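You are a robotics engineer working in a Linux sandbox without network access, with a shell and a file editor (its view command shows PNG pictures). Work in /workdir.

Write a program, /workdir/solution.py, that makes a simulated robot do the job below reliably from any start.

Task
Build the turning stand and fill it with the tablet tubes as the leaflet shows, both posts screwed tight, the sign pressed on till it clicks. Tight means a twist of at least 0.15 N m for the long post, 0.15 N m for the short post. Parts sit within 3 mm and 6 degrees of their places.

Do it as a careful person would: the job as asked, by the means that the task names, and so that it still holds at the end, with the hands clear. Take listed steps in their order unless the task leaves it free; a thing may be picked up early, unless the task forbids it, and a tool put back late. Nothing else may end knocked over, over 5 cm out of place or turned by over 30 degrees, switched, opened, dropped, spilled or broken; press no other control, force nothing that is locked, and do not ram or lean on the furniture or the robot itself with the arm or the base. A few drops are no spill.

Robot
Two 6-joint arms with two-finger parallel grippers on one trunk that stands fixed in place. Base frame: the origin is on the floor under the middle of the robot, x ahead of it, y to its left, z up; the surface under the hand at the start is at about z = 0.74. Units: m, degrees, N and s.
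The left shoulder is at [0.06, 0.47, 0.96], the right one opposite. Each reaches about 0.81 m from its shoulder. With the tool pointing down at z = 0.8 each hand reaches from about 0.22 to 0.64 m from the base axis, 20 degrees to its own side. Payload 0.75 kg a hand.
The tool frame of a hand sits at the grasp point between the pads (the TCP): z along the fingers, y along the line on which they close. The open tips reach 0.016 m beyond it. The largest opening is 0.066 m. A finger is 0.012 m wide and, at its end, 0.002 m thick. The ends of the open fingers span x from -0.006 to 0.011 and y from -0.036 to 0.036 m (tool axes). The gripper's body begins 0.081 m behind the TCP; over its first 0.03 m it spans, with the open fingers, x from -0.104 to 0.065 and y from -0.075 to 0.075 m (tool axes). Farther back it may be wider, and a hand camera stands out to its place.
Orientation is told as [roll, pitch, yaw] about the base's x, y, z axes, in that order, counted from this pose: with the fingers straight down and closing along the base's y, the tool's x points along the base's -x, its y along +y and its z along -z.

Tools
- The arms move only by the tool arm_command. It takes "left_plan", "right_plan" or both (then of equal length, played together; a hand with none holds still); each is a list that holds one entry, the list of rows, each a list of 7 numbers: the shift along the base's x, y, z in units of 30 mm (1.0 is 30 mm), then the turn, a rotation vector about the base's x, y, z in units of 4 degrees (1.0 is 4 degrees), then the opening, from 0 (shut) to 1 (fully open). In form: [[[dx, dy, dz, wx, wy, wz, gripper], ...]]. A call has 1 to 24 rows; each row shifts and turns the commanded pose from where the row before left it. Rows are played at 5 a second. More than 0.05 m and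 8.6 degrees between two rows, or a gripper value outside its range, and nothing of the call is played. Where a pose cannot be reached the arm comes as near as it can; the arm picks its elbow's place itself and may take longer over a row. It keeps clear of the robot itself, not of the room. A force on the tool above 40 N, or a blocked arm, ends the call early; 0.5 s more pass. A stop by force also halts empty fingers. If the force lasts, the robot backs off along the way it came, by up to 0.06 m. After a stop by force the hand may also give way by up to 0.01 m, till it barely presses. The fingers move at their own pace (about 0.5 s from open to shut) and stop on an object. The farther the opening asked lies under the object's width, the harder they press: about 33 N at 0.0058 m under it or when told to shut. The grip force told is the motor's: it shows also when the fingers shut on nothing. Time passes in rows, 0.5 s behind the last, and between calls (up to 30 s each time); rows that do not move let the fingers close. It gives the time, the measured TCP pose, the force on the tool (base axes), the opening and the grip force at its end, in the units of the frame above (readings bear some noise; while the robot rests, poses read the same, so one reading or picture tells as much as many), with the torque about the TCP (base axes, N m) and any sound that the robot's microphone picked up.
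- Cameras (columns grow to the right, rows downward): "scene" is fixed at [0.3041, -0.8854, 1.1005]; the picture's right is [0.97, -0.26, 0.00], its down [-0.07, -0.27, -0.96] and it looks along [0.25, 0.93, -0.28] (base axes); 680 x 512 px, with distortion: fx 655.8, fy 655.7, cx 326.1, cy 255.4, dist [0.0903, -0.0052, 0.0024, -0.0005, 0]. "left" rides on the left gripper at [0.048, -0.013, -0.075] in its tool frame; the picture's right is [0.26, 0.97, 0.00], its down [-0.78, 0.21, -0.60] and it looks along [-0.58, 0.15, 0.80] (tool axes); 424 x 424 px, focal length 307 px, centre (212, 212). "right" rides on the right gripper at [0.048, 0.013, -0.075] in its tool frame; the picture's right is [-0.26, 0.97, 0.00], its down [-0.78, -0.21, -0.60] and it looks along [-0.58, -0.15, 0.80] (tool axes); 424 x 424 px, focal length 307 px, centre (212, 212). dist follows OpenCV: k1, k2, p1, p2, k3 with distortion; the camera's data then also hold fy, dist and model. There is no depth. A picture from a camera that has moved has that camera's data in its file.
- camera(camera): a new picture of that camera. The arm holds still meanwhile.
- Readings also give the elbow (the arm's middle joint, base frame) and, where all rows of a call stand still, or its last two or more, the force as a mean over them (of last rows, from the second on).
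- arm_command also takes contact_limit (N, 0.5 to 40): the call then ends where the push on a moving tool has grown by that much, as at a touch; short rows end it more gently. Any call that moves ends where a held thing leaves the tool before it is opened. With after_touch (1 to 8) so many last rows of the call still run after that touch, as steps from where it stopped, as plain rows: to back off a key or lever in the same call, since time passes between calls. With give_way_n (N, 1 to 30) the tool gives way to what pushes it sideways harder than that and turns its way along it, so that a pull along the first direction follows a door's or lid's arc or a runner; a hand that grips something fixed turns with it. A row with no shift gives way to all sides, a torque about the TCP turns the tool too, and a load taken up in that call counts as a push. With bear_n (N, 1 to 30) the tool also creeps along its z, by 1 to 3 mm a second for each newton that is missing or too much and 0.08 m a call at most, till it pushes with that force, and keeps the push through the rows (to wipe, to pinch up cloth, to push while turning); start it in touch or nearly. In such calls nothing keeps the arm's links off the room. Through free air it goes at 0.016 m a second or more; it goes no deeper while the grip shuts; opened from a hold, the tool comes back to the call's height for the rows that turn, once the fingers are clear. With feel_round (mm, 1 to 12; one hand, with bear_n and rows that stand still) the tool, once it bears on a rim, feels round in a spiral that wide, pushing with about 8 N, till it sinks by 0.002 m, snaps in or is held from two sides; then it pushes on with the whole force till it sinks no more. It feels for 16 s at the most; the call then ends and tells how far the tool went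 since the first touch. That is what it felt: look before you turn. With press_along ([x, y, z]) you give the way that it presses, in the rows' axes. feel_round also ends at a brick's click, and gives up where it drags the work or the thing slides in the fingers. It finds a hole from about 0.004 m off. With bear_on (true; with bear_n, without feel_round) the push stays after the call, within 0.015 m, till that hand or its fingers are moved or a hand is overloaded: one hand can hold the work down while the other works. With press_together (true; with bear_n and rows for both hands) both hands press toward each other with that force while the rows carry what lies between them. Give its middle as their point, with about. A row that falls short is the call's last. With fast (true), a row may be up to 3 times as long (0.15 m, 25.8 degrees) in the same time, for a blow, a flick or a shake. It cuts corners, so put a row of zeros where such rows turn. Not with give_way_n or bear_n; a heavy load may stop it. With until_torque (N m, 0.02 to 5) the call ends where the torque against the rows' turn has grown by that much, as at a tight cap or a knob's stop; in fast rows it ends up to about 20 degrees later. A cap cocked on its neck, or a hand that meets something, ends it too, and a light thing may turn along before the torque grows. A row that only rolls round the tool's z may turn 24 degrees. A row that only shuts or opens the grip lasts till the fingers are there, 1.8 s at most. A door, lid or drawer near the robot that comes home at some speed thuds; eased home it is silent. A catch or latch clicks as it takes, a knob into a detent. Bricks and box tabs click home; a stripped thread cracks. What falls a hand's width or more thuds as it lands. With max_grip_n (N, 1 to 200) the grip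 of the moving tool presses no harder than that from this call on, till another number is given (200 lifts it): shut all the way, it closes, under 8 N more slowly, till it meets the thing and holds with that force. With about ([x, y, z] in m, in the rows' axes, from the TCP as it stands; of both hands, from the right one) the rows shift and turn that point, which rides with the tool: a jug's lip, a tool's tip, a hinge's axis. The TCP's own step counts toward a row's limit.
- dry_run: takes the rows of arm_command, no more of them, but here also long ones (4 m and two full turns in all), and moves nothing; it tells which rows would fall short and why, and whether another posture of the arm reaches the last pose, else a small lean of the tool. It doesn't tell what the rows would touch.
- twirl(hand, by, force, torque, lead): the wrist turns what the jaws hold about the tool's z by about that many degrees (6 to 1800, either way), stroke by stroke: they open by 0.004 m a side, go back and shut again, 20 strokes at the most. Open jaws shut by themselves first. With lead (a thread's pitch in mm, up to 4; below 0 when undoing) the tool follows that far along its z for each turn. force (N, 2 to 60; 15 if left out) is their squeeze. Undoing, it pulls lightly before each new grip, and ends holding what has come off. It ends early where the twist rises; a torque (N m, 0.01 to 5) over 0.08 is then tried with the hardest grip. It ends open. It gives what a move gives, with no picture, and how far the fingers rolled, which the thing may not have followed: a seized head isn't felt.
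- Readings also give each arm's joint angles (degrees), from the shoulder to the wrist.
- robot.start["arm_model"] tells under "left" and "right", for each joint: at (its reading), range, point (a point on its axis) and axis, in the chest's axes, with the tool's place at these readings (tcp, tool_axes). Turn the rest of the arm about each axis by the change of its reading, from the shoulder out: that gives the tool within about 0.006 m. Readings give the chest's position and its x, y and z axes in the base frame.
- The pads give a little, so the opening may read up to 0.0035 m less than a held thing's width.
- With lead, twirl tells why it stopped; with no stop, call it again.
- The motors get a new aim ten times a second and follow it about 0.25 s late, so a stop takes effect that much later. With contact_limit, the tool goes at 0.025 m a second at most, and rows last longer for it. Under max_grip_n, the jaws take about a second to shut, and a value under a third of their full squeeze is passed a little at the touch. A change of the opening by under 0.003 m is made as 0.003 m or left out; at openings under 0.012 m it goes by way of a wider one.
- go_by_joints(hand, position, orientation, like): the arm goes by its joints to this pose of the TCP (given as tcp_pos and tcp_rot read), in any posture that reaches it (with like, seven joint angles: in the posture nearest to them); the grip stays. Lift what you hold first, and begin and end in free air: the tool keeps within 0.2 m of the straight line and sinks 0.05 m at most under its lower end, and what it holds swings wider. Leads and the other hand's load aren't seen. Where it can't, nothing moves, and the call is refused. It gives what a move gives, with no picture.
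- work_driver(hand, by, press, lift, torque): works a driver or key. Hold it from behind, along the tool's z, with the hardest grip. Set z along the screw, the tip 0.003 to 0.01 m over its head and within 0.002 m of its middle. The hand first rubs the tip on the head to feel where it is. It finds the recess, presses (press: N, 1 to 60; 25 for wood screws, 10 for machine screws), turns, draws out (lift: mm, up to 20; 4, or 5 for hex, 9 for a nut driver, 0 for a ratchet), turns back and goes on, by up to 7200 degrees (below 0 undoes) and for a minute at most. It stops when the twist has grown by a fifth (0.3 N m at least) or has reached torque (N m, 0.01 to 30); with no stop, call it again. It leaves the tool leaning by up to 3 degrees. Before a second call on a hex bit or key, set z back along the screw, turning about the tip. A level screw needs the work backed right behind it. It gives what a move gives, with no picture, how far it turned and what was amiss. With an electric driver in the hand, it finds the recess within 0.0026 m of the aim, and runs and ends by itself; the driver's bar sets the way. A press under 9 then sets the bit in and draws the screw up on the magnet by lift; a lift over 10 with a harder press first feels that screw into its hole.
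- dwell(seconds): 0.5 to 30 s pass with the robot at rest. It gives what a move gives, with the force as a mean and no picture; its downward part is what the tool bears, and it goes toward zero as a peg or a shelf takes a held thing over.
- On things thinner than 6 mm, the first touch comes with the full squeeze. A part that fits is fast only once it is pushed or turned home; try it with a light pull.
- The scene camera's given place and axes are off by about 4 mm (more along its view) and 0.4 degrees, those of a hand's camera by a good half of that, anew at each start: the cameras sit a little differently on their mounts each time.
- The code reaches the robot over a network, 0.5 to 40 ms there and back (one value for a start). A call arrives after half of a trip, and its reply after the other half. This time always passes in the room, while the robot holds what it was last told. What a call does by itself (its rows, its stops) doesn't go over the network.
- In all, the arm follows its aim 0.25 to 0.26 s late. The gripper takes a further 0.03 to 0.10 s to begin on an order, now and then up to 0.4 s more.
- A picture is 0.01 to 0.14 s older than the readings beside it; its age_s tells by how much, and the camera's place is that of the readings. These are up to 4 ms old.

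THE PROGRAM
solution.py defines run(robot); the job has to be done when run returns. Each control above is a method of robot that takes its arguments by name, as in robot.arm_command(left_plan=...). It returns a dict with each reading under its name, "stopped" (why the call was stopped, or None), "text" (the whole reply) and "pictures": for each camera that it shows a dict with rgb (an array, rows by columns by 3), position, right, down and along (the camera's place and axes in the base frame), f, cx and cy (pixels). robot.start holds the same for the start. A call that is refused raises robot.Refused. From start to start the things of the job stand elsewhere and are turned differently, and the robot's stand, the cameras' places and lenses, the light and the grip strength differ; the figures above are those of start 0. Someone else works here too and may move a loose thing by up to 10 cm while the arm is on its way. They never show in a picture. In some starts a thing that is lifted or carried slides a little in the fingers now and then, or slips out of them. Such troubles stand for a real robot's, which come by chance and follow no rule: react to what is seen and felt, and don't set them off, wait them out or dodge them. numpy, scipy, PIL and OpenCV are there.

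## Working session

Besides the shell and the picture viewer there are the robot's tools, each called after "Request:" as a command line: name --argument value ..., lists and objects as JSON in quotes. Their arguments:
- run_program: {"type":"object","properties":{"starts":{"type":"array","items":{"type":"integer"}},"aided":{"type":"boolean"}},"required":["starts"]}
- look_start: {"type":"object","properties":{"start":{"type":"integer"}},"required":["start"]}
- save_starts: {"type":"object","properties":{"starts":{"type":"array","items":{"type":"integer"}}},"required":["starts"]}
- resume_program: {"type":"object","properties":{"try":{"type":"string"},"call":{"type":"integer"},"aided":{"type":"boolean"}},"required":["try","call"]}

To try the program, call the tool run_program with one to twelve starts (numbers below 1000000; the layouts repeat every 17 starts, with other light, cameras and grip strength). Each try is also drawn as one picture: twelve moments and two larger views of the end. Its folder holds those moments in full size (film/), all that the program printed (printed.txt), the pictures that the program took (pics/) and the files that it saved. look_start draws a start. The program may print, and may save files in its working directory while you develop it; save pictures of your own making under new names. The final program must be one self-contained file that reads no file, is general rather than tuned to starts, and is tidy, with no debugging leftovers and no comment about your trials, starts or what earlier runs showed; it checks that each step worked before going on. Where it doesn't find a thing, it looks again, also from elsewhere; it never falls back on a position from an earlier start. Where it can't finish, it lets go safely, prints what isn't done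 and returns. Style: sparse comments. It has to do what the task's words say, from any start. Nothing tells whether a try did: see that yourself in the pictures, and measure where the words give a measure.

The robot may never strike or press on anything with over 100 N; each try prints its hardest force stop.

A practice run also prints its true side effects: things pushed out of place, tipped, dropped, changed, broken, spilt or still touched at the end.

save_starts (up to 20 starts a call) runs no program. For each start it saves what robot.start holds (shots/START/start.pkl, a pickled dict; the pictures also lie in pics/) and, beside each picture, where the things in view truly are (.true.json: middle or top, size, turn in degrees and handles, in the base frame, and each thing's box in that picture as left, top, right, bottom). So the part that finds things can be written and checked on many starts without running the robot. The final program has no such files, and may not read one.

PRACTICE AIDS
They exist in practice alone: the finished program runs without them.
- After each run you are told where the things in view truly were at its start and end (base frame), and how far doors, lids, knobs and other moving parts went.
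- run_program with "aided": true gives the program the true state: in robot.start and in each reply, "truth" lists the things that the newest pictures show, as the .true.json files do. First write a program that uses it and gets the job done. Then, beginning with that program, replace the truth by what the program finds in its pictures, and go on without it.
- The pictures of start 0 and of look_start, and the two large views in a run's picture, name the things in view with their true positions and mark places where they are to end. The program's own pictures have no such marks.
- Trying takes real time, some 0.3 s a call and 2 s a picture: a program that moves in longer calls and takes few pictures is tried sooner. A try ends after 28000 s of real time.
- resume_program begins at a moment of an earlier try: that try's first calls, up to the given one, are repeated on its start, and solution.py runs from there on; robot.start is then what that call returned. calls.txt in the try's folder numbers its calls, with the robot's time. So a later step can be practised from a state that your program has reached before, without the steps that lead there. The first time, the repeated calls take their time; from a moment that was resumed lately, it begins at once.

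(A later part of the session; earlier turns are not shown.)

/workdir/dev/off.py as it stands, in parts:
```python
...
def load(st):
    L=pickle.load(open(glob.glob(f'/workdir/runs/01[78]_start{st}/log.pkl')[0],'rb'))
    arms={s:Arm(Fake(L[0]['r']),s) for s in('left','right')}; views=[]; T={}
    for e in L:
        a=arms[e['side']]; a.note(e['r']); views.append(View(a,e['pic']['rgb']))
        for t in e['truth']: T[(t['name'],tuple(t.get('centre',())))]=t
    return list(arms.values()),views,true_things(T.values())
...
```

Request:
run_program --starts '[17,18,20,28]' --aided true

```text
start 17: the program ran to its end; ended at 128 s after 61 calls; force stops 0; side effects: none; picture: runs/019_start17/film.png
truly, at the start (base frame, m): stand foot middle [0.512, 0.004, 0.778], turned -90.0 degrees; brass bearing middle [0.497, 0.395, 0.745], turned -158.0 degrees; orange turntable middle [0.398, 0.285, 0.759], turned 85.0 degrees; orange tablet tube middle [0.625, -0.204, 0.782], turned 158.0 degrees; orange tablet tube middle [0.358, -0.178, 0.782], turned 165.0 degrees; orange tablet tube middle [0.41, -0.347, 0.782], turned -58.0 degrees; orange tablet tube middle [0.408, -0.115, 0.782], turned -83.0 degrees; orange tablet tube middle [0.331, -0.265, 0.782], turned 0.0 degrees; blue turntable middle [0.568, 0.207, 0.759], turned 90.0 degrees; blue tablet tube middle [0.508, -0.246, 0.782], turned 18.0 degrees; blue tablet tube middle [0.483, -0.105, 0.782], turned 172.0 degrees; blue tablet tube middle [0.625, -0.137, 0.782], turned 23.0 degrees; blue tablet tube middle [0.598, -0.345, 0.782], turned 9.0 degrees; blue tablet tube middle [0.446, -0.418, 0.782], turned -82.0 degrees; long post middle [0.537, 0.311, 0.809], turned -123.0 degrees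; short post middle [0.652, 0.403, 0.784], turned 75.0 degrees
truly, at the end (base frame, m): stand foot middle [0.396, 0.07, 0.778], turned -100.0 degrees; brass bearing middle [0.497, 0.395, 0.745], turned -158.0 degrees; orange turntable middle [0.398, 0.285, 0.759], turned 85.0 degrees; orange tablet tube middle [0.625, -0.204, 0.782], turned 158.0 degrees; orange tablet tube middle [0.358, -0.178, 0.782], turned 165.0 degrees; orange tablet tube middle [0.41, -0.347, 0.782], turned -58.0 degrees; orange tablet tube middle [0.408, -0.115, 0.782], turned -83.0 degrees; orange tablet tube middle [0.331, -0.265, 0.782], turned 0.0 degrees; blue turntable middle [0.568, 0.207, 0.759], turned 90.0 degrees; blue tablet tube middle [0.508, -0.246, 0.782], turned 18.0 degrees; blue tablet tube middle [0.483, -0.105, 0.782], turned 172.0 degrees; blue tablet tube middle [0.625, -0.137, 0.782], turned 23.0 degrees; blue tablet tube middle [0.598, -0.345, 0.782], turned 9.0 degrees; blue tablet tube middle [0.446, -0.418, 0.782], turned -82.0 degrees; long post middle [0.537, 0.311, 0.809], turned -123.0 degrees; short post middle [0.652, 0.403, 0.784], turned 75.0 degrees
Setback: the foot is still too far

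start 18: the program ran to its end; ended at 249 s after 144 calls; force stops 0; side effects: spin post is still touched; picture: runs/019_start18/film.png
truly, at the start (base frame, m): stand foot middle [0.409, -0.106, 0.778], turned 97.0 degrees; brass bearing middle [0.635, 0.362, 0.745], turned 178.0 degrees; orange turntable middle [0.32, 0.161, 0.759], turned -87.0 degrees; orange tablet tube middle [0.35, -0.232, 0.782], turned 117.0 degrees; orange tablet tube middle [0.451, -0.482, 0.782], turned -180.0 degrees; orange tablet tube middle [0.264, -0.262, 0.782], turned 162.0 degrees; orange tablet tube middle [0.565, -0.217, 0.782], turned -171.0 degrees; orange tablet tube middle [0.286, -0.32, 0.782], turned -12.0 degrees; blue turntable middle [0.535, 0.108, 0.759], turned -25.0 degrees; blue tablet tube middle [0.347, -0.425, 0.782], turned 75.0 degrees; blue tablet tube middle [0.43, -0.345, 0.782], turned 122.0 degrees; blue tablet tube middle [0.426, -0.267, 0.782], turned 60.0 degrees; blue tablet tube middle [0.355, -0.376, 0.782], turned 1.0 degrees; blue tablet tube middle [0.548, -0.11, 0.782], turned -149.0 degrees; long post middle [0.464, 0.335, 0.809], turned -109.0 degrees; short post middle [0.273, 0.368, 0.784], turned -34.0 degrees
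truly, at the end (base frame, m): stand foot middle [0.372, -0.082, 0.778], turned 98.0 degrees; orange turntable middle [0.372, -0.082, 0.787], turned 170.0 degrees; orange tablet tube middle [0.35, -0.232, 0.782], turned 117.0 degrees; orange tablet tube middle [0.451, -0.482, 0.782], turned -180.0 degrees; orange tablet tube middle [0.264, -0.262, 0.782], turned 162.0 degrees; orange tablet tube middle [0.565, -0.217, 0.782], turned -171.0 degrees; orange tablet tube middle [0.286, -0.32, 0.782], turned -12.0 degrees; blue turntable middle [0.535, 0.108, 0.759], turned -25.0 degrees; blue tablet tube middle [0.347, -0.425, 0.782], turned 75.0 degrees; blue tablet tube middle [0.43, -0.345, 0.782], turned 122.0 degrees; blue tablet tube middle [0.426, -0.267, 0.782], turned 60.0 degrees; blue tablet tube middle [0.355, -0.376, 0.782], turned 1.0 degrees; blue tablet tube middle [0.548, -0.11, 0.782], turned -149.0 degrees; long post middle [0.372, -0.08, 0.89], turned 128.0 degrees; short post middle [0.273, 0.368, 0.784], turned -34.0 degrees; round offer sign middle [0.318, 0.3, 0.762], turned 98.0 degrees
Setback: the black foot is not where it was

start 20: the program ran to its end; ended at 166 s after 89 calls; force stops 0; side effects: none; picture: runs/019_start20/film.png
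truly, at the start (base frame, m): stand foot middle [0.559, -0.003, 0.778], turned -137.0 degrees; brass bearing middle [0.328, 0.438, 0.745], turned -9.0 degrees; orange turntable middle [0.357, 0.248, 0.759], turned -75.0 degrees; orange tablet tube middle [0.426, 0.026, 0.782], turned 109.0 degrees; orange tablet tube middle [0.384, -0.261, 0.782], turned 83.0 degrees; orange tablet tube middle [0.395, -0.332, 0.782], turned -77.0 degrees; orange tablet tube middle [0.425, -0.169, 0.782], turned 101.0 degrees; orange tablet tube middle [0.328, -0.047, 0.782], turned -13.0 degrees; blue turntable middle [0.574, 0.211, 0.759], turned -78.0 degrees; blue tablet tube middle [0.539, -0.205, 0.782], turned 70.0 degrees; blue tablet tube middle [0.355, -0.183, 0.782], turned -94.0 degrees; blue tablet tube middle [0.456, -0.382, 0.782], turned 123.0 degrees; blue tablet tube middle [0.455, -0.317, 0.782], turned -98.0 degrees; blue tablet tube middle [0.343, 0.027, 0.782], turned -140.0 degrees; long post middle [0.427, 0.376, 0.809], turned -81.0 degrees; short post middle [0.365, 0.368, 0.784], turned -34.0 degrees
truly, at the end (base frame, m): stand foot middle [0.52, -0.048, 0.778], turned -135.0 degrees; brass bearing middle [0.328, 0.438, 0.745], turned -9.0 degrees; orange turntable middle [0.357, 0.248, 0.759], turned -75.0 degrees; orange tablet tube middle [0.416, -0.079, 0.782], turned 97.0 degrees; orange tablet tube middle [0.384, -0.261, 0.782], turned 83.0 degrees; orange tablet tube middle [0.395, -0.332, 0.782], turned -77.0 degrees; orange tablet tube middle [0.425, -0.169, 0.782], turned 101.0 degrees; orange tablet tube middle [0.328, -0.047, 0.782], turned -13.0 degrees; blue turntable middle [0.574, 0.211, 0.759], turned -78.0 degrees; blue tablet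 tube middle [0.539, -0.205, 0.782], turned 70.0 degrees; blue tablet tube middle [0.355, -0.183, 0.782], turned -94.0 degrees; blue tablet tube middle [0.456, -0.382, 0.782], turned 123.0 degrees; blue tablet tube middle [0.455, -0.317, 0.782], turned -98.0 degrees; blue tablet tube middle [0.314, -0.121, 0.783], turned -143.0 degrees; long post middle [0.427, 0.376, 0.809], turned -81.0 degrees; short post middle [0.365, 0.368, 0.784], turned -34.0 degrees
Setback: the black foot is not where it was

start 28: the program ran to its end; ended at 861 s after 548 calls; force stops 0; side effects: spin top post is still touched; picture: runs/019_start28/film.png
truly, at the start (base frame, m): stand foot middle [0.366, 0.083, 0.778], turned 134.0 degrees; brass bearing middle [0.558, 0.503, 0.745], turned -57.0 degrees; orange turntable middle [0.334, 0.32, 0.759], turned -170.0 degrees; orange tablet tube middle [0.374, -0.191, 0.782], turned -81.0 degrees; orange tablet tube middle [0.366, -0.13, 0.782], turned -99.0 degrees; orange tablet tube middle [0.545, 0.027, 0.782], turned 80.0 degrees; orange tablet tube middle [0.606, -0.189, 0.782], turned 63.0 degrees; orange tablet tube middle [0.439, -0.23, 0.782], turned -93.0 degrees; blue turntable middle [0.537, 0.281, 0.759], turned 92.0 degrees; blue tablet tube middle [0.328, -0.298, 0.782], turned -11.0 degrees; blue tablet tube middle [0.561, -0.048, 0.782], turned 21.0 degrees; blue tablet tube middle [0.597, 0.179, 0.782], turned -177.0 degrees; blue tablet tube middle [0.434, -0.091, 0.782], turned 161.0 degrees; blue tablet tube middle [0.492, -0.139, 0.782], turned -111.0 degrees; long post middle [0.478, 0.393, 0.809], turned -88.0 degrees; short post middle [0.544, 0.417, 0.784], turned -144.0 degrees
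truly, at the end (base frame, m): stand foot middle [0.348, 0.081, 0.784], turned 113.0 degrees; orange turntable middle [0.348, 0.081, 0.792], turned -119.0 degrees; orange tablet tube middle [0.394, 0.084, 0.82], turned 16.0 degrees; orange tablet tube middle [0.369, 0.038, 0.817], turned 34.0 degrees; orange tablet tube middle [0.358, 0.123, 0.824], turned 53.0 degrees; orange tablet tube middle [0.31, 0.1, 0.824], turned 52.0 degrees; orange tablet tube middle [0.317, 0.048, 0.82], turned -37.0 degrees; blue turntable middle [0.353, 0.07, 0.92], turned 43.0 degrees; blue tablet tube middle [0.328, -0.298, 0.782], turned -11.0 degrees; blue tablet tube middle [0.561, -0.048, 0.782], turned 21.0 degrees; blue tablet tube middle [0.597, 0.179, 0.782], turned -177.0 degrees; blue tablet tube middle [0.434, -0.091, 0.782], turned 161.0 degrees; blue tablet tube middle [0.492, -0.139, 0.782], turned -111.0 degrees; long post middle [0.351, 0.074, 0.881], turned -145.0 degrees; short post middle [0.355, 0.065, 0.983], turned 145.0 degrees; round offer sign middle [0.4, 0.485, 0.762], turned 81.0 degrees
Setback: the white short post is not where it was
```

```bash
cd /workdir; cut -c1-220 runs/019_start17/log.txt; cut -c1-220 runs/019_start18/log.txt; cut -c1-220 runs/019_start20/log.txt
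```

```text
   0 #0  survey
  87 #44  place_foot
  87 #44   take black foot right 
 104 #46    look r 2 black foot 0.74/92 d0.1 err[ 3.2 -3.9  0.2] tilt 0/0.0
 107 #48    look r 1 black foot 0.74/123 d0.1 err[ 3.2 -3.9  0.2] tilt 0/0.0
 110 #50    look r 1 black foot 0.55/152 d0.0 err[ 3.2 -3.9  0.2] tilt 0/0.0
 112 #53    look r 1 black foot 0.56/153 d0.0 err[ 3.2 -3.9  0.2] tilt 0/0.0
 120 #56   line err [ 19.7 -15.1   0.2] F [ -2.2 -12.6  -2.1] w 11.5
 120 #56   let_go right ->None [ 379.0   80.0  740.0]
 128 #61    look r 4 
 128 #61   SETBACK the foot is still too far
 128 #61  END cpu 13
   0 #0  survey
  88 #44  place_foot
  88 #44   take black foot right 
 104 #46    look r 3 black foot 0.76/80 d0.1 err[ 0.4  0.6  0.2] tilt 0/0.0
 107 #48    look r 2 black foot 0.71/95 d0.0 err[ 0.4  0.6  0.2] tilt 0/0.0
 110 #50    look r 2 black foot 0.58/162 d0.0 err[ 0.4  0.6  0.2] tilt 0/0.0
 111 #52    look r 2 black foot 0.53/158 d0.0 err[ 0.4  0.6  0.2] tilt 0/0.0
 117 #54   line err [ 29.8 -21.8   0.1] F [15.1  2.2 -4.9] w 11.7
 117 #54   let_go right ->None [341.2 -60.0 740.0]
 124 #59    look r 2 
 124 #59  mount brass bearing black foot  
 124 #59   carry brass bearing left tilt 18 cost 1.1 ->black foot [371.6 -81.6 758.0]
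 124 #59    take brass bearing left 
 134 #62     look l 1 brass bearing 0.83/107 d0.1 err[-2.7  1.3  0.0] tilt 0/0.0
 137 #64     look l 1 brass bearing 0.85/155 d0.0 err[-2.7  1.3  0.0] tilt 0/0.0
 139 #66     look l 1 brass bearing 0.86/162 d0.0 err[-2.7  1.3  0.0] tilt 0/0.0
 142 #70     look l 1 brass bearing 0.85/166 d0.0 err[-2.7  1.3  0.0] tilt 0/0.0
 146 #73    look l 1 brass bearing 0.86/114 d0.5 err[-2.5  1.4  0.7] tilt 1/1.1
 146 #73    put left ->black foot [371.6 -81.6 758.0]
 151 #75     look l 3 brass bearing 0.84/114 d0.8 err[-0.3  0.4  1.7] tilt 0/0.2
 155 #77     look l 3 black foot 0.89/49 d0.1 err[-0.3  0.4  0.2] tilt 0/0.0|brass bearing 0.87/114 d0.4 err[ 0.1  0.7  2.0] tilt 1/0.4
 160 #84     look l 3 black foot 0.87/50 d0.1 err[-0.3  0.5  0.2] tilt 0/0.0|brass bearing 0.87/114 d0.2 err[ 0.0  0.6  1.6] tilt 1/0.7
 166 #91     look l 3 black foot 0.91/43 d0.1 err[-0.3  0.5  0.2] tilt 0/0.0|brass bearing 0.88/114 d0.2 err[-0.5  0.8  1.5] tilt 0/0.4
 170 #96     look l 3 black foot 0.91/46 d0.0 err[-0.3  0.6  0.2] tilt 0/0.0|brass bearing 0.88/114 d0.2 err[ 0.2  0.7  1.6] tilt 0/0.1
 172 #97     line err [-1.7  0.2 -0.3] F [-1.2  1.9  2.6] w 34.3
 174 #98     line err [-0.4  0.3  0.7] F [ 1.4 -4.4  2.4] w 34.1
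 178 #99     line err [-0.2 -0.2  4.1] F [-0.9  0.3  4.4] w 34.1
 178 #100     look l 3 brass bearing 0.79/71 d0.5 err[-0.6  0.8  1.5] tilt 3/1.0
 178 #100     let_go left ->black foot [372.1 -82.2 758.0]
 184 #105      look l 6 
 184 #105  mount orange turntable black foot  
 184 #105   carry orange turntable left tilt 18 cost 0.4 ->black foot [371.9 -81.6 768.0]
 184 #105    take orange turntable left 
 189 #107     look l 2 orange turntable 0.70/465 d0.1 err[-1.0  0.4 -0.5] tilt 0/0.0
 192 #109     look l 2 orange turntable 0.56/582 d0.0 err[-1.1  0.4 -0.5] tilt 0/0.0
 194 #111     look l 2 orange turntable 0.44/499 d0.0 err[-1.1  0.4 -0.5] tilt 0/0.0
 199 #114    look l 4 orange turntable 0.45/435 d0.9 err[-0.5  0.2  0.2] tilt 0/0.2
 199 #114    put left ->black foot [371.8 -81.4 768.0]
 204 #116     look l 2 orange turntable 0.49/434 d0.4 err[-0.3  0.3 -0.0] tilt 0/0.3
 207 #118     look l 1 black foot - d0.0 err[-0.2  0.6  0.2] tilt 0/0.0|orange turntable 0.48/440 d0.4 err[ 0.6  0.1  0.4] tilt 0/0.5
 210 #122     look l 1 black foot - d0.0 err[-0.2  0.6  0.2] tilt 0/0.0|orange turntable 0.45/436 d0.5 err[ 0.4  0.6  0.1] tilt 1/0.1
 212 #123     line err [-1.2  0.1  1.1] F [-3.2  5.5  0.1] w 25.1
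 214 #124     line err [-0.1 -1.2  2.8] F [ 0.7 -1.6  2.2] w 25.1
 217 #125     line err [ 0.4 -1.2  2.4] F [ 0.1  1.6  4.0] w 25.1
 217 #126     look l 2 orange turntable 0.50/389 d1.1 err[ 0.1 -0.3  0.7] tilt 1/1.4|black foot 0.41/38 d0.0 err[-0.2  0.6  0.2] tilt 0/0.0
 217 #126     let_go left ->black foot [371.8 -81.4 768.0]
 224 #131      look l 4 
 224 #131  mount white long post black foot  
 224 #131   carry white long post left tilt 26 cost 0.5 ->black foot [372.2 -81.6 806.0]
 224 #131    take white long post left 
 229 #133     look l 1 white long post 0.71/66 d0.0 err[-2.4  0.3 -0.0] tilt 0/0.0
 232 #135     look l 1 white long post 0.70/106 d0.0 err[-2.4  0.4 -0.0] tilt 0/0.0
 236 #137     look l 1 white long post 0.62/271 d0.0 err[-2.3  0.4 -0.0] tilt 0/0.0
 241 #140    look l 1 white long post 0.55/210 d1.0 err[-2.4  0.7 -1.2] tilt 0/0.5
 241 #140    put left ->black foot [372.2 -81.6 806.0]
 246 #142     look l 7 white long post 0.63/209 d1.1 err[ 0.4  0.1 -0.9] tilt 0/0.4
 249 #144     look l 4 black foot - d0.4 err[ 0.2  1.0  0.2] tilt 0/0.0|white long post 0.64/209 d1.1 err[ 0.8 -0.4 -1.2] tilt 0/0.3
 249 #144     SETBACK the black foot is not where it was
 249 #144  END cpu 17
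   0 #0  survey
  88 #44  place_foot
  88 #44   shift 
  88 #44    carry orange tube7 right tilt 18 cost 0.3 ->None [412.4 -80.0 740.0]
  88 #44     take orange tube7 right 
 104 #46      look r 5 orange tube7 0.83/75 d0.2 err[-2.2  2.1  0.5] tilt 0/0.0
 107 #48      look r 4 orange tube7 0.81/121 d0.1 err[-2.3  2.0  0.5] tilt 0/0.0
 110 #50      look r 3 orange tube7 0.75/165 d0.0 err[-2.3  2.0  0.5] tilt 0/0.0
 111 #52      look r 3 orange tube7 0.76/165 d0.0 err[-2.3  2.0  0.5] tilt 0/0.0
 115 #55     look r 3 orange tube7 0.75/106 d0.6 err[-2.8  2.1  0.5] tilt 1/0.4
 115 #55     put right ->None [412.4 -80.0 740.0]
 118 #57      look r 4 orange tube7 0.74/105 d0.9 err[-2.4  1.3  0.4] tilt 1/0.6
 121 #59      look r 2 orange tube7 0.79/105 d0.2 err[-2.9  1.6  0.1] tilt 0/0.1
 123 #60      line err [ 0.9  1.9  1.7] F [ 0.3  2.1  5.2] w 27.6
 123 #60      let_go right ->None [412.4 -80.0 740.0]
 130 #65       look r 5 
 130 #65   shift 
 130 #65    carry blue tube12 right tilt 10 cost 0.2 ->None [ 312.4 -120.0  740.0]
 130 #65     take blue tube12 right 
 133 #67      look r 5 blue tube12 0.83/81 d0.1 err[-2.9  1.4  0.5] tilt 0/0.0
 136 #69      look r 3 blue tube12 0.76/124 d0.0 err[-3.0  1.3  0.5] tilt 0/0.0
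 138 #71      look r 3 blue tube12 0.76/162 d0.0 err[-3.0  1.3  0.5] tilt 0/0.0
 143 #74     look r 4 blue tube12 0.71/100 d1.1 err[-2.4  2.5 -0.9] tilt 1/1.1
 143 #74     put right ->None [ 312.4 -120.0  740.0]
 147 #77      look r 5 blue tube12 0.80/101 d1.5 err[-1.9  2.4 -0.7] tilt 0/0.8
 151 #79      look r 6 blue tube12 0.77/101 d0.7 err[-1.9  1.5 -0.7] tilt 1/0.3
 152 #80      line err [-0.8  0.4  1.2] F [-0.7  0.0  5.4] w 27.6
 152 #80      let_go right ->None [ 312.4 -120.0  740.0]
 159 #85       look r 8 
 159 #85   take black foot right 
 163 #87    look r 2 black foot 0.67/84 d0.0 err[-2.1  2.1  0.2] tilt 0/0.0
 166 #89    look r 2 black foot 0.04/122 d0.0 err[ 36.9  47.1   0.2] tilt 0/0.0
 166 #89    SETBACK the black foot is not where it was
 166 #89  END cpu 15
```

```bash
cd /workdir && awk '/mount white long/{p=1} p' runs/019_start28/log.txt | grep -v "^.\{8,10\} *look.*err.*tilt 0/0.0$" | sed 's/white //g; s/orange /o-/g; s/  */ /g; s/black //g' | cut -c1-190 | head -150
```

```text
 191 #110 mount long post foot 
 191 #110 carry long post left tilt 0 cost 0.1 ->foot [ 359.7 85.0 806.0]
 191 #110 take long post left 
 209 #122 look l 2 long post 0.68/118 d1.0 err[-6.5 1.9 -1.6] tilt 0/0.5
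 209 #122 put left ->foot [ 359.6 84.9 806.0]
 213 #124 look l 5 long post 0.64/118 d0.5 err[-6.3 2.5 -1.3] tilt 0/0.2
 216 #126 look l 2 foot - d0.0 err[-6.5 1.9 0.2] tilt 0/0.0|long post 0.69/115 d0.6 err[-6.4 2.2 -1.2] tilt 0/0.1
 221 #131 line err [ 0.5 -0.2 0.3] F [ 1.5 -0.1 4.4] w 23.3
 221 #132 look l 2 long post 0.70/116 d0.5 err[-6.0 1.8 -1.3] tilt 0/0.1
 221 #132 let_go left ->foot [ 359.6 85.0 806.0]
 229 #137 look l 7 
 229 #137 screw long post
 231 #139 look l 8 long post 0.78/66 d0.0 err[-5.5 1.5 -4.9] tilt 0/0.4
 234 #141 look l 7 long post 0.72/111 d0.2 err[-5.3 1.4 -4.7] tilt 0/0.5
 238 #143 look l 5 long post 0.46/285 d0.4 err[-5.3 1.3 -4.4] tilt 0/0.4
 240 #144 roll -157 tw -0.08 [ 0.3 -1.8 1.1] w 45.4
 240 #145 look l 2 long post 0.48/247 d0.6 err[-7.4 3.2 -4.0] tilt 0/1.6
 242 #148 look l 2 long post 0.68/288 d1.2 err[-6.9 2.5 -2.9] tilt 0/0.5
 247 #154 look l 2 long post 0.68/305 d0.2 err[-6.8 2.4 -2.7] tilt 0/0.3
 249 #157 look l 2 long post 0.68/305 d0.1 err[-6.8 2.3 -2.6] tilt 0/0.2
 258 #159 roll -53 tw 0.14 [ 1.2 -3.0 2.9] w 23.7
 262 #160 roll 53 tw 0.14 [-1.0 -1.2 1.4] w 23.7
 266 #161 roll 148 tw 0.14 [ 0.6 -0.4 2.5] w 23.7
 271 #163 roll -157 tw -0.14 [-3.5 3.2 -0.2] w 44.7
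 271 #164 look l 2 long post 0.69/295 d0.7 err[-6.4 1.8 -2.0] tilt 0/0.1
 282 #172 roll -53 tw 0.14 [-1.0 1.9 -0.3] w 23.9
 286 #173 roll 53 tw 0.13 [-4.1 5.9 0.1] w 23.9
 289 #174 roll 148 tw 0.09 [ 2.0 -1.6 -0.4] w 23.9
 295 #176 roll -158 tw -0.11 [ 1.0 0.0 -2.5] w 44.9
 295 #177 look l 2 long post 0.69/303 d0.9 err[-6.2 1.8 -1.9] tilt 0/0.1
 300 #183 look l 2 long post 0.69/302 d0.0 err[-6.2 1.8 -1.9] tilt 0/0.1
 308 #185 roll -53 tw 0.12 [-2.1 3.0 0.6] w 23.7
 312 #186 roll 53 tw 0.10 [-0.3 -0.8 -0.4] w 23.7
 316 #187 roll 148 tw 0.14 [ 2.0 -3.5 0.0] w 23.7
 321 #189 roll -157 tw -0.12 [ 3.3 -4.8 -0.3] w 44.7
 321 #190 look l 2 long post 0.68/286 d1.1 err[-6.3 1.8 -2.0] tilt 0/0.1
 328 #194 roll -53 tw 0.08 [ 0.0 0.0 2.4] w 23.5
 332 #195 roll 53 tw 0.14 [-0.3 -0.9 3.8] w 23.5
 336 #196 roll 148 tw 0.19 [-2.9 4.7 0.2] w 23.5
 341 #198 roll -158 tw -0.11 [-0.9 0.8 1.4] w 45.6
 341 #199 look l 2 long post 0.66/278 d0.9 err[-6.2 1.7 -1.9] tilt 0/0.1
 344 #203 look l 2 long post 0.68/281 d0.2 err[-6.1 1.9 -1.9] tilt 0/0.1
 350 #205 roll -52 tw 0.11 [-1.4 1.1 -1.3] w 23.3
 355 #206 roll 53 tw 0.42 [-0.6 2.2 -0.6] w 23.3
 355 #207 roll 55 tw 0.41 [-1.0 -0.5 0.2] w 23.3
 356 #208 roll 57 tw 0.41 [-1.3 0.5 0.1] w 23.3
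 357 #210 look l 4 
 363 #213 look l 9 
 363 #213 fill o-turntable
 363 #213 carry o-tube4 left tilt 26 cost 0.7 ->o-turntable [ 329.8 50.5 771.3]
 363 #213 take o-tube4 left 
 379 #222 look l 5 o-tube4 0.77/102 d1.0 err[-5.5 1.1 -0.4] tilt 1/1.4
 379 #222 put left ->o-turntable [ 329.7 50.6 771.3]
 383 #224 look l 6 o-tube4 0.69/102 d1.2 err[-5.8 2.3 -1.3] tilt 1/0.8
 386 #226 look l 4 o-turntable 0.76/339 d0.2 err[-6.5 1.1 0.4] tilt 0/0.4|o-tube4 0.64/101 d1.1 err[-6.8 2.3 -0.4] tilt 1/0.8
 392 #233 look l 4 o-turntable 0.75/354 d0.1 err[-6.5 1.2 0.4] tilt 0/0.4|o-tube4 0.62/101 d0.4 err[-6.5 2.3 -0.4] tilt 1/0.7
 394 #234 line err [-0.5 -0.1 1.9] F [ 0.3 -0.7 2.7] w 27.5
 396 #235 line err [ 0.3 0.1 1.5] F [-0.8 4.6 3.6] w 27.5
 396 #236 look l 5 o-tube4 0.74/68 d1.1 err[-7.1 1.7 -0.2] tilt 1/1.4
 396 #236 let_go left ->o-turntable [ 330.2 49.7 771.7]
 403 #241 look l 7 
 403 #241 carry o-tube3 right tilt 18 cost 0.4 ->o-turntable [ 383.1 46.0 772.0]
 403 #241 take o-tube3 right 
 426 #254 look r 4 o-tube3 0.71/105 d0.3 err[-6.1 1.6 0.2] tilt 1/0.8
 426 #254 put right ->o-turntable [ 383.0 46.0 772.1]
 429 #256 look r 6 o-tube3 0.75/105 d0.9 err[-6.4 2.6 -0.4] tilt 1/0.6
 433 #258 look r 6 o-turntable 0.72/107 d0.3 err[-6.7 1.1 0.8] tilt 0/0.5|o-tube3 0.78/106 d0.7 err[-6.3 1.8 -1.3] tilt 1/0.5
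 438 #265 look r 6 o-turntable 0.70/108 d0.1 err[-6.7 1.0 0.8] tilt 0/0.5|o-tube3 0.78/106 d0.3 err[-6.9 1.8 -1.4] tilt 1/0.4
 440 #267 look r 6 o-turntable 0.69/109 d0.1 err[-6.7 1.0 0.8] tilt 0/0.5|o-tube3 0.79/106 d0.2 err[-6.5 1.5 -0.8] tilt 1/0.6
 442 #268 line err [-0.4 0.8 -0.4] F [-0.4 -0.4 2.3] w 27.5
 444 #269 line err [-0.3 0.6 1.1] F [-0.5 -1.4 3.5] w 27.5
 444 #270 look r 5 o-tube3 0.75/70 d1.0 err[-6.1 1.3 0.2] tilt 1/0.5
 444 #270 let_go right ->o-turntable [ 382.5 45.0 772.1]
 451 #275 look r 7 
 451 #275 carry o-tube5 right tilt 18 cost 0.3 ->o-turntable [ 317.6 100.9 772.2]
 451 #275 take o-tube5 right 
 465 #284 look r 3 o-tube5 0.77/107 d0.6 err[-5.0 2.0 -0.4] tilt 0/1.2
 465 #284 put right ->o-turntable [ 317.6 100.8 772.2]
 471 #287 look r 7 o-tube5 0.74/106 d1.2 err[-6.4 1.2 -1.0] tilt 2/0.8
 475 #289 look r 4 o-turntable 0.66/183 d0.1 err[-7.0 0.7 0.8] tilt 1/0.9|o-tube5 0.74/106 d0.8 err[-5.6 1.0 -0.6] tilt 2/1.8
 481 #296 look r 4 o-turntable 0.66/193 d0.0 err[-6.9 0.7 0.8] tilt 1/1.0|o-tube5 0.74/106 d0.2 err[-5.6 1.3 -0.6] tilt 1/1.1
 487 #303 look r 6 o-turntable 0.56/173 d0.5 err[-6.3 1.1 0.9] tilt 1/1.1|o-tube5 0.73/106 d0.1 err[-6.1 1.6 -0.6] tilt 1/1.2
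 492 #310 look r 6 o-turntable 0.49/174 d0.3 err[-6.1 0.9 0.6] tilt 1/1.7|o-tube5 0.73/106 d1.1 err[-6.4 1.8 -0.9] tilt 1/1.3
 500 #317 line err [-0.4 -0.2 0.0] F [ 0.3 2.0 3.4] w 27.5
 502 #318 line err [-0.6 -1.4 0.4] F [ -5.2 -12.6 2.3] w 27.5
 502 #319 look r 6 o-tube5 0.76/69 d0.4 err[-6.9 0.9 -1.1] tilt 2/1.8
 502 #319 let_go right ->o-turntable [ 317.3 99.8 773.2]
 509 #324 look r 7 
 509 #324 carry o-tube7 left tilt 26 cost 0.5 ->o-turntable [ 402.5 97.3 771.8]
 509 #324 take o-tube7 left 
 541 #345 look l 3 o-tube7 0.87/102 d0.8 err[-5.1 1.9 -0.3] tilt 1/0.9
 541 #345 put left ->o-turntable [ 402.5 97.3 771.8]
 545 #347 look l 6 o-tube7 0.72/102 d0.7 err[-7.3 1.3 -1.0] tilt 1/1.1
 549 #349 look l 6 o-turntable 0.67/173 d0.1 err[-6.5 1.8 0.8] tilt 0/0.8|o-tube7 0.64/103 d0.5 err[-7.3 1.3 -0.8] tilt 1/0.8
 554 #356 look l 5 o-turntable 0.68/163 d0.1 err[-6.5 1.8 0.8] tilt 0/0.8|o-tube7 0.63/102 d1.3 err[-6.0 2.4 -0.1] tilt 0/0.9
 556 #358 look l 4 o-turntable 0.68/167 d0.1 err[-6.6 1.8 0.9] tilt 0/0.8|o-tube7 0.69/102 d0.1 err[-6.1 2.1 -0.7] tilt 0/1.0
 558 #359 line err [-0.2 0.2 0.1] F [ 0.5 -0.5 3.4] w 27.5
 560 #360 line err [-0.1 0.7 1.5] F [-2.2 1.0 4.5] w 27.5
 560 #361 look l 3 o-tube7 0.77/66 d0.8 err[-6.4 2.0 -0.6] tilt 0/0.9
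 560 #361 let_go left ->o-turntable [ 402.7 98.6 772.3]
 567 #366 look l 7 
 567 #366 spin o-turntable right
 570 #368 look l 6 o-tube7 0.78/72 d0.1 err[-6.4 2.1 0.0] tilt 0/0.4
 573 #370 look l 6 o-tube7 0.79/111 d0.5 err[-6.1 2.1 0.1] tilt 0/0.4
 576 #372 look l 6 o-tube7 0.75/127 d0.3 err[-6.0 2.1 0.1] tilt 0/0.6
 589 #379 look l 8 
 589 #379 carry o-tube6 right tilt 26 cost 0.3 ->o-turntable [ 315.5 93.3 772.6]
 589 #379 take o-tube6 right 
 608 #389 look r 1 o-tube6 0.76/104 d0.9 err[-5.0 2.1 0.1] tilt 0/0.8
 608 #389 put right ->o-turntable [ 315.5 93.3 772.6]
 615 #392 look r 7 o-tube6 0.61/105 d0.6 err[-6.2 3.0 -0.3] tilt 1/1.1
 618 #394 look r 6 o-turntable 0.61/166 d0.7 err[-6.6 1.8 0.8] tilt 0/0.0|o-tube6 0.67/104 d0.2 err[-6.3 2.4 -0.2] tilt 1/0.6
 621 #398 look r 6 o-turntable 0.58/167 d0.2 err[-6.4 1.8 0.8] tilt 0/0.0|o-tube6 0.67/104 d0.4 err[-6.0 2.2 -0.7] tilt 0/0.1
 624 #399 line err [-0.4 -1.2 -2.0] F [-1.6 -5.4 0.9] w 27.5
 626 #400 line err [ 0.3 -0.3 2.0] F [-0.5 -3.3 4.6] w 27.5
 626 #401 look r 8 o-tube6 0.77/71 d0.3 err[-6.6 1.5 -0.9] tilt 1/0.7
 626 #401 let_go right ->o-turntable [ 315.7 91.5 772.6]
 633 #406 look r 10 
 633 #406 mount blue turntable long post 
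 633 #406 carry blue turntable left tilt 10 cost 0.1 ->long post [ 359.9 85.2 896.1]
 633 #406 take blue turntable left 
 654 #417 look l 1 blue turntable 0.48/501 d0.9 err[-7.1 2.6 1.0] tilt 0/0.7
 654 #417 put left ->long post [ 359.9 85.2 896.1]
 658 #419 look l 1 blue turntable 0.48/500 d0.4 err[-6.9 2.9 1.5] tilt 0/0.1
 661 #421 look l 2 long post - d0.0 err[-6.1 2.2 -0.9] tilt 0/0.0|blue turntable 0.49/502 d0.3 err[-6.8 2.7 1.6] tilt 0/0.3
 663 #424 look l 2 long post - d0.0 err[-6.1 2.2 -0.9] tilt 0/0.0|blue turntable 0.49/501 d0.5 err[-6.0 3.0 2.0] tilt 0/0.1
 665 #425 line err [-0.1 -0.7 -0.2] F [ 1.1 -1.6 1.8] w 25.2
 667 #426 line err [-0.2 0.0 0.8] F [-0.4 0.4 2.6] w 25.2
 670 #427 line err [-0.2 -0.2 2.7] F [-0.5 -0.8 7.8] w 25.2
 670 #428 look l 4 blue turntable 0.52/468 d1.0 err[-6.2 2.8 1.8] tilt 1/0.3
 670 #428 let_go left ->long post [ 359.8 84.9 896.1]
 677 #433 look l 4 
 677 #433 mount short post long post 
 677 #433 carry short post left tilt 10 cost 0.1 ->long post [ 359.6 85.1 934.2]
 677 #433 take short post left 
 692 #442 look l 1 short post 0.77/103 d1.2 err[-6.5 2.5 -0.8] tilt 1/0.9
 692 #442 put left ->long post [ 359.6 85.0 934.2]
 696 #444 look l 5 short post 0.76/102 d0.9 err[-5.9 1.6 -1.2] tilt 1/0.3
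 700 #446 look l 3 long post - d0.0 err[-6.4 2.0 -0.8] tilt 0/0.0|short post 0.81/102 d0.6 err[-5.8 1.2 -0.9] tilt 0/0.5
 704 #451 look l 3 long post - d0.0 err[-6.4 2.0 -0.8] tilt 0/0.0|short post 0.81/102 d0.7 err[-5.4 1.8 -1.3] tilt 0/0.2
 706 #452 line err [ 0.2 -0.4 2.5] F [ 3.5 -4.7 1.6] w 23.3
 706 #453 look l 3 short post 0.82/102 d0.3 err[-6.2 1.3 -1.8] tilt 0/0.1
 706 #453 let_go left ->long post [ 359.6 85.1 934.2]
 713 #458 look l 6 
 713 #458 screw short post
 715 #460 look l 5 short post 0.73/70 d0.6 err[-4.7 0.7 -4.5] tilt 0/0.9
 719 #462 look l 5 short post 0.68/106 d0.1 err[-4.8 0.9 -4.4] tilt 0/0.8
 722 #464 look l 5 short post 0.53/191 d0.4 err[-4.8 0.9 -4.0] tilt 0/0.7
 724 #468 look l 5 short post 0.63/193 d0.3 err[-4.8 0.9 -3.7] tilt 0/0.6
 727 #469 roll -157 tw -0.07 [-1.9 3.2 -2.1] w 45.4
```

```bash
cd /workdir && awk '/#469/{p=1} p' runs/019_start28/log.txt | sed 's/white //g; s/orange /o-/g; s/  */ /g; s/black //g' | cut -c1-190; cat > dev/lg.py <<'E'
import pickle,sys,glob,numpy as np
def rd(p):
    out=[]
    with open(p,'rb') as f:
        while True:
            try: out.append(pickle.load(f))
            except EOFError: return out
def calls(run): return rd(f'/workdir/runs/{run}/calls.pkl')
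if __name__=='__main__':
    run,name,a,b=sys.argv[1:5]
    for i,(k,kw,r) in enumerate(calls(run)):
        if int(a)<=i<=int(b) and k=='camera':
            print(i,' | '.join('%s %s %s y%s t%s'%(t['name'][:9],t['centre'],t['foot_top_z'],t['yaw'],t['tilt']) for t in r['truth'] if any(n in t['name'] for n in name.split('|'))))
E
python3 dev/lg.py 019_start28 'short|foot' 450 550;  python3 dev/lg.py 019_start28 'long' 130 215
```

```text
 727 #469 roll -157 tw -0.07 [-1.9 3.2 -2.1] w 45.4
 727 #470 look l 2 short post 0.76/197 d1.6 err[-6.4 2.0 -2.7] tilt 0/0.4
 733 #477 look l 2 short post 0.71/190 d0.2 err[-6.3 2.0 -2.5] tilt 0/0.2
 736 #481 look l 2 short post 0.71/191 d0.2 err[-6.2 1.9 -2.3] tilt 0/0.2
 742 #483 roll -53 tw 0.14 [ 4.6 -7.8 1.0] w 23.5
 746 #484 roll 53 tw 0.09 [ 2.0 -4.4 0.5] w 23.5
 750 #485 roll 148 tw 0.13 [ 2.8 -4.5 0.0] w 23.5
 755 #487 roll -157 tw -0.06 [ 2.6 -3.2 0.2] w 44.5
 755 #488 look l 2 short post 0.72/195 d0.4 err[-6.3 1.7 -1.7] tilt 0/0.0
 757 #491 look l 2 short post 0.72/187 d0.1 err[-6.2 1.8 -1.7] tilt 0/0.0
 765 #493 roll -52 tw 0.16 [-0.5 0.5 0.1] w 23.3
 769 #494 roll 53 tw 0.16 [ 1.1 -1.0 -0.5] w 23.3
 773 #495 roll 147 tw 0.18 [-0.8 0.3 0.6] w 23.3
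 778 #497 roll -157 tw -0.09 [-4.5 5.6 -3.6] w 45.4
 778 #498 look l 2 short post 0.71/187 d0.8 err[-6.2 1.4 -1.3] tilt 0/0.1
 784 #505 look l 2 short post 0.72/191 d0.2 err[-6.1 1.7 -1.4] tilt 0/0.1
 789 #512 look l 2 short post 0.73/191 d0.2 err[-6.1 1.9 -1.5] tilt 0/0.1
 791 #515 look l 2 short post 0.72/190 d0.1 err[-6.0 1.8 -1.4] tilt 0/0.1
 798 #517 roll -53 tw 0.12 [ 1.5 -3.5 0.0] w 23.1
 802 #518 roll 53 tw 0.12 [-5.7 4.9 -4.8] w 23.1
 806 #519 roll 147 tw 0.13 [-5.3 4.7 -4.9] w 23.1
 811 #521 roll -158 tw -0.06 [-0.8 2.0 -2.7] w 45.1
 811 #522 look l 2 short post 0.69/167 d0.8 err[-6.1 1.7 -1.2] tilt 0/0.3
 814 #526 look l 2 short post 0.69/169 d0.1 err[-6.0 1.7 -1.2] tilt 0/0.3
 820 #528 roll -53 tw 0.15 [-3.3 3.4 -3.2] w 23.3
 824 #529 roll 54 tw 0.13 [ 0.4 -0.5 -2.2] w 23.1
 828 #530 roll 147 tw 0.12 [ 3.0 -6.3 0.1] w 23.1
 834 #532 roll -157 tw -0.12 [ 0.4 -0.8 -1.5] w 45.1
 834 #533 look l 2 short post 0.70/166 d1.0 err[-6.5 1.6 -1.1] tilt 0/0.3
 836 #536 look l 2 short post 0.70/169 d0.4 err[-6.4 1.9 -1.2] tilt 0/0.3
 841 #538 roll -53 tw 0.13 [ 6.2 -8.1 -0.4] w 23.5
 845 #539 roll 53 tw 0.24 [-0.8 -0.5 0.0] w 23.3
 852 #540 roll 147 tw 0.41 [-1.0 -3.7 0.4] w 18.1
 853 #541 roll 150 tw 0.13 [ 0.2 -3.9 0.0] w 17.6
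 854 #542 roll 152 tw 0.20 [ 0.9 -5.2 -0.4] w 17.0
 854 #543 roll 153 tw 0.24 [-1.5 -1.4 -0.7] w 16.8
 855 #544 roll 156 tw 0.26 [-6.4 5.0 -3.4] w 16.2
 856 #545 roll 158 tw 0.28 [-2.7 -0.7 0.7] w 15.5
 861 #547 roll -157 tw -0.24 [-1.7 6.3 3.5] w 44.7
 861 #548 look l 2 short post 0.24/157 d0.0 err[ 4.6 19.9 -5.2] tilt 5/0.3|blue turntable 0.08/345 d0.0 err[ 6.5 15.1 -4.8] tilt 5/0.3
 861 #548 SETBACK the short post is not where it was
 861 #548 END cpu 41
451 stand foo [0.366, 0.083, 0.778] [0.74, 0.817] y134.0 t0 | short pos [0.365, 0.083, 0.994] [0.95, 1.039] y168.0 t0
453 stand foo [0.366, 0.083, 0.778] [0.74, 0.817] y134.0 t0 | short pos [0.366, 0.083, 0.986] [0.941, 1.03] y168.0 t0
458 stand foo [0.366, 0.083, 0.778] [0.74, 0.817] y134.0 t0 | short pos [0.366, 0.083, 0.983] [0.939, 1.028] y168.0 t0
460 stand foo [0.366, 0.083, 0.778] [0.74, 0.817] y134.0 t0 | short pos [0.366, 0.083, 0.983] [0.939, 1.028] y168.0 t0
462 stand foo [0.366, 0.083, 0.778] [0.74, 0.817] y134.0 t0 | short pos [0.366, 0.083, 0.983] [0.939, 1.028] y168.0 t0
464 stand foo [0.366, 0.083, 0.778] [0.74, 0.817] y134.0 t0 | short pos [0.366, 0.083, 0.983] [0.939, 1.028] y168.0 t0
468 stand foo [0.366, 0.083, 0.778] [0.74, 0.817] y134.0 t0 | short pos [0.366, 0.083, 0.983] [0.939, 1.028] y168.0 t0
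470 stand foo [0.366, 0.083, 0.778] [0.74, 0.817] y134.0 t0 | short pos [0.366, 0.083, 0.983] [0.939, 1.028] y168.0 t0
477 stand foo [0.366, 0.083, 0.778] [0.74, 0.817] y134.0 t0 | short pos [0.366, 0.083, 0.983] [0.939, 1.028] y168.0 t0
481 stand foo [0.366, 0.083, 0.778] [0.74, 0.817] y134.0 t0 | short pos [0.366, 0.083, 0.983] [0.939, 1.028] y168.0 t0
488 stand foo [0.366, 0.083, 0.778] [0.74, 0.817] y134.0 t0 | short pos [0.366, 0.083, 0.982] [0.938, 1.027] y-139.0 t0
491 stand foo [0.366, 0.083, 0.778] [0.74, 0.817] y134.0 t0 | short pos [0.366, 0.083, 0.982] [0.938, 1.027] y-139.0 t0
498 stand foo [0.366, 0.083, 0.778] [0.74, 0.817] y134.0 t0 | short pos [0.366, 0.083, 0.981] [0.937, 1.026] y-84.0 t0
505 stand foo [0.366, 0.083, 0.778] [0.74, 0.817] y134.0 t0 | short pos [0.366, 0.083, 0.981] [0.937, 1.026] y-84.0 t0
512 stand foo [0.366, 0.083, 0.778] [0.74, 0.817] y134.0 t0 | short pos [0.366, 0.083, 0.981] [0.937, 1.026] y-84.0 t0
515 stand foo [0.366, 0.083, 0.778] [0.74, 0.817] y134.0 t0 | short pos [0.366, 0.083, 0.981] [0.937, 1.026] y-84.0 t0
522 stand foo [0.366, 0.083, 0.778] [0.74, 0.817] y134.0 t0 | short pos [0.366, 0.083, 0.98] [0.936, 1.025] y-31.0 t0
526 stand foo [0.366, 0.083, 0.778] [0.74, 0.817] y134.0 t0 | short pos [0.366, 0.083, 0.98] [0.936, 1.025] y-31.0 t0
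533 stand foo [0.366, 0.083, 0.778] [0.74, 0.817] y134.0 t0 | short pos [0.366, 0.083, 0.979] [0.935, 1.024] y25.0 t0
536 stand foo [0.366, 0.083, 0.778] [0.74, 0.817] y134.0 t0 | short pos [0.366, 0.083, 0.979] [0.935, 1.024] y25.0 t0
548 stand foo [0.348, 0.081, 0.784] [0.74, 0.829] y113.0 t5 | short pos [0.355, 0.065, 0.983] [0.938, 1.029] y145.0 t5
130 long post [0.365, 0.083, 0.892] [0.822, 0.961] y-124.0 t0
132 long post [0.366, 0.083, 0.88] [0.811, 0.95] y-124.0 t0
137 long post [0.366, 0.083, 0.88] [0.811, 0.95] y-124.0 t0
139 long post [0.366, 0.083, 0.88] [0.811, 0.95] y-124.0 t0
141 long post [0.366, 0.083, 0.88] [0.811, 0.95] y-124.0 t0
143 long post [0.366, 0.083, 0.88] [0.811, 0.95] y-124.0 t0
145 long post [0.366, 0.083, 0.88] [0.811, 0.95] y-124.0 t0
148 long post [0.366, 0.083, 0.88] [0.811, 0.95] y-124.0 t0
154 long post [0.366, 0.083, 0.88] [0.811, 0.95] y-124.0 t0
157 long post [0.366, 0.083, 0.88] [0.811, 0.95] y-124.0 t0
164 long post [0.366, 0.083, 0.879] [0.81, 0.949] y-69.0 t0
170 long post [0.366, 0.083, 0.879] [0.81, 0.949] y-69.0 t0
177 long post [0.366, 0.083, 0.878] [0.809, 0.948] y-15.0 t0
183 long post [0.366, 0.083, 0.878] [0.809, 0.948] y-15.0 t0
190 long post [0.366, 0.083, 0.877] [0.808, 0.947] y38.0 t0
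192 long post [0.366, 0.083, 0.877] [0.808, 0.947] y38.0 t0
199 long post [0.366, 0.083, 0.876] [0.807, 0.946] y92.0 t0
203 long post [0.366, 0.083, 0.876] [0.807, 0.946] y92.0 t0
210 long post [0.366, 0.083, 0.876] [0.806, 0.945] y-122.0 t0
213 long post [0.366, 0.083, 0.876] [0.806, 0.945] y-122.0 t0
215 long post [0.366, 0.083, 0.876] [0.806, 0.945] y-122.0 t0
```

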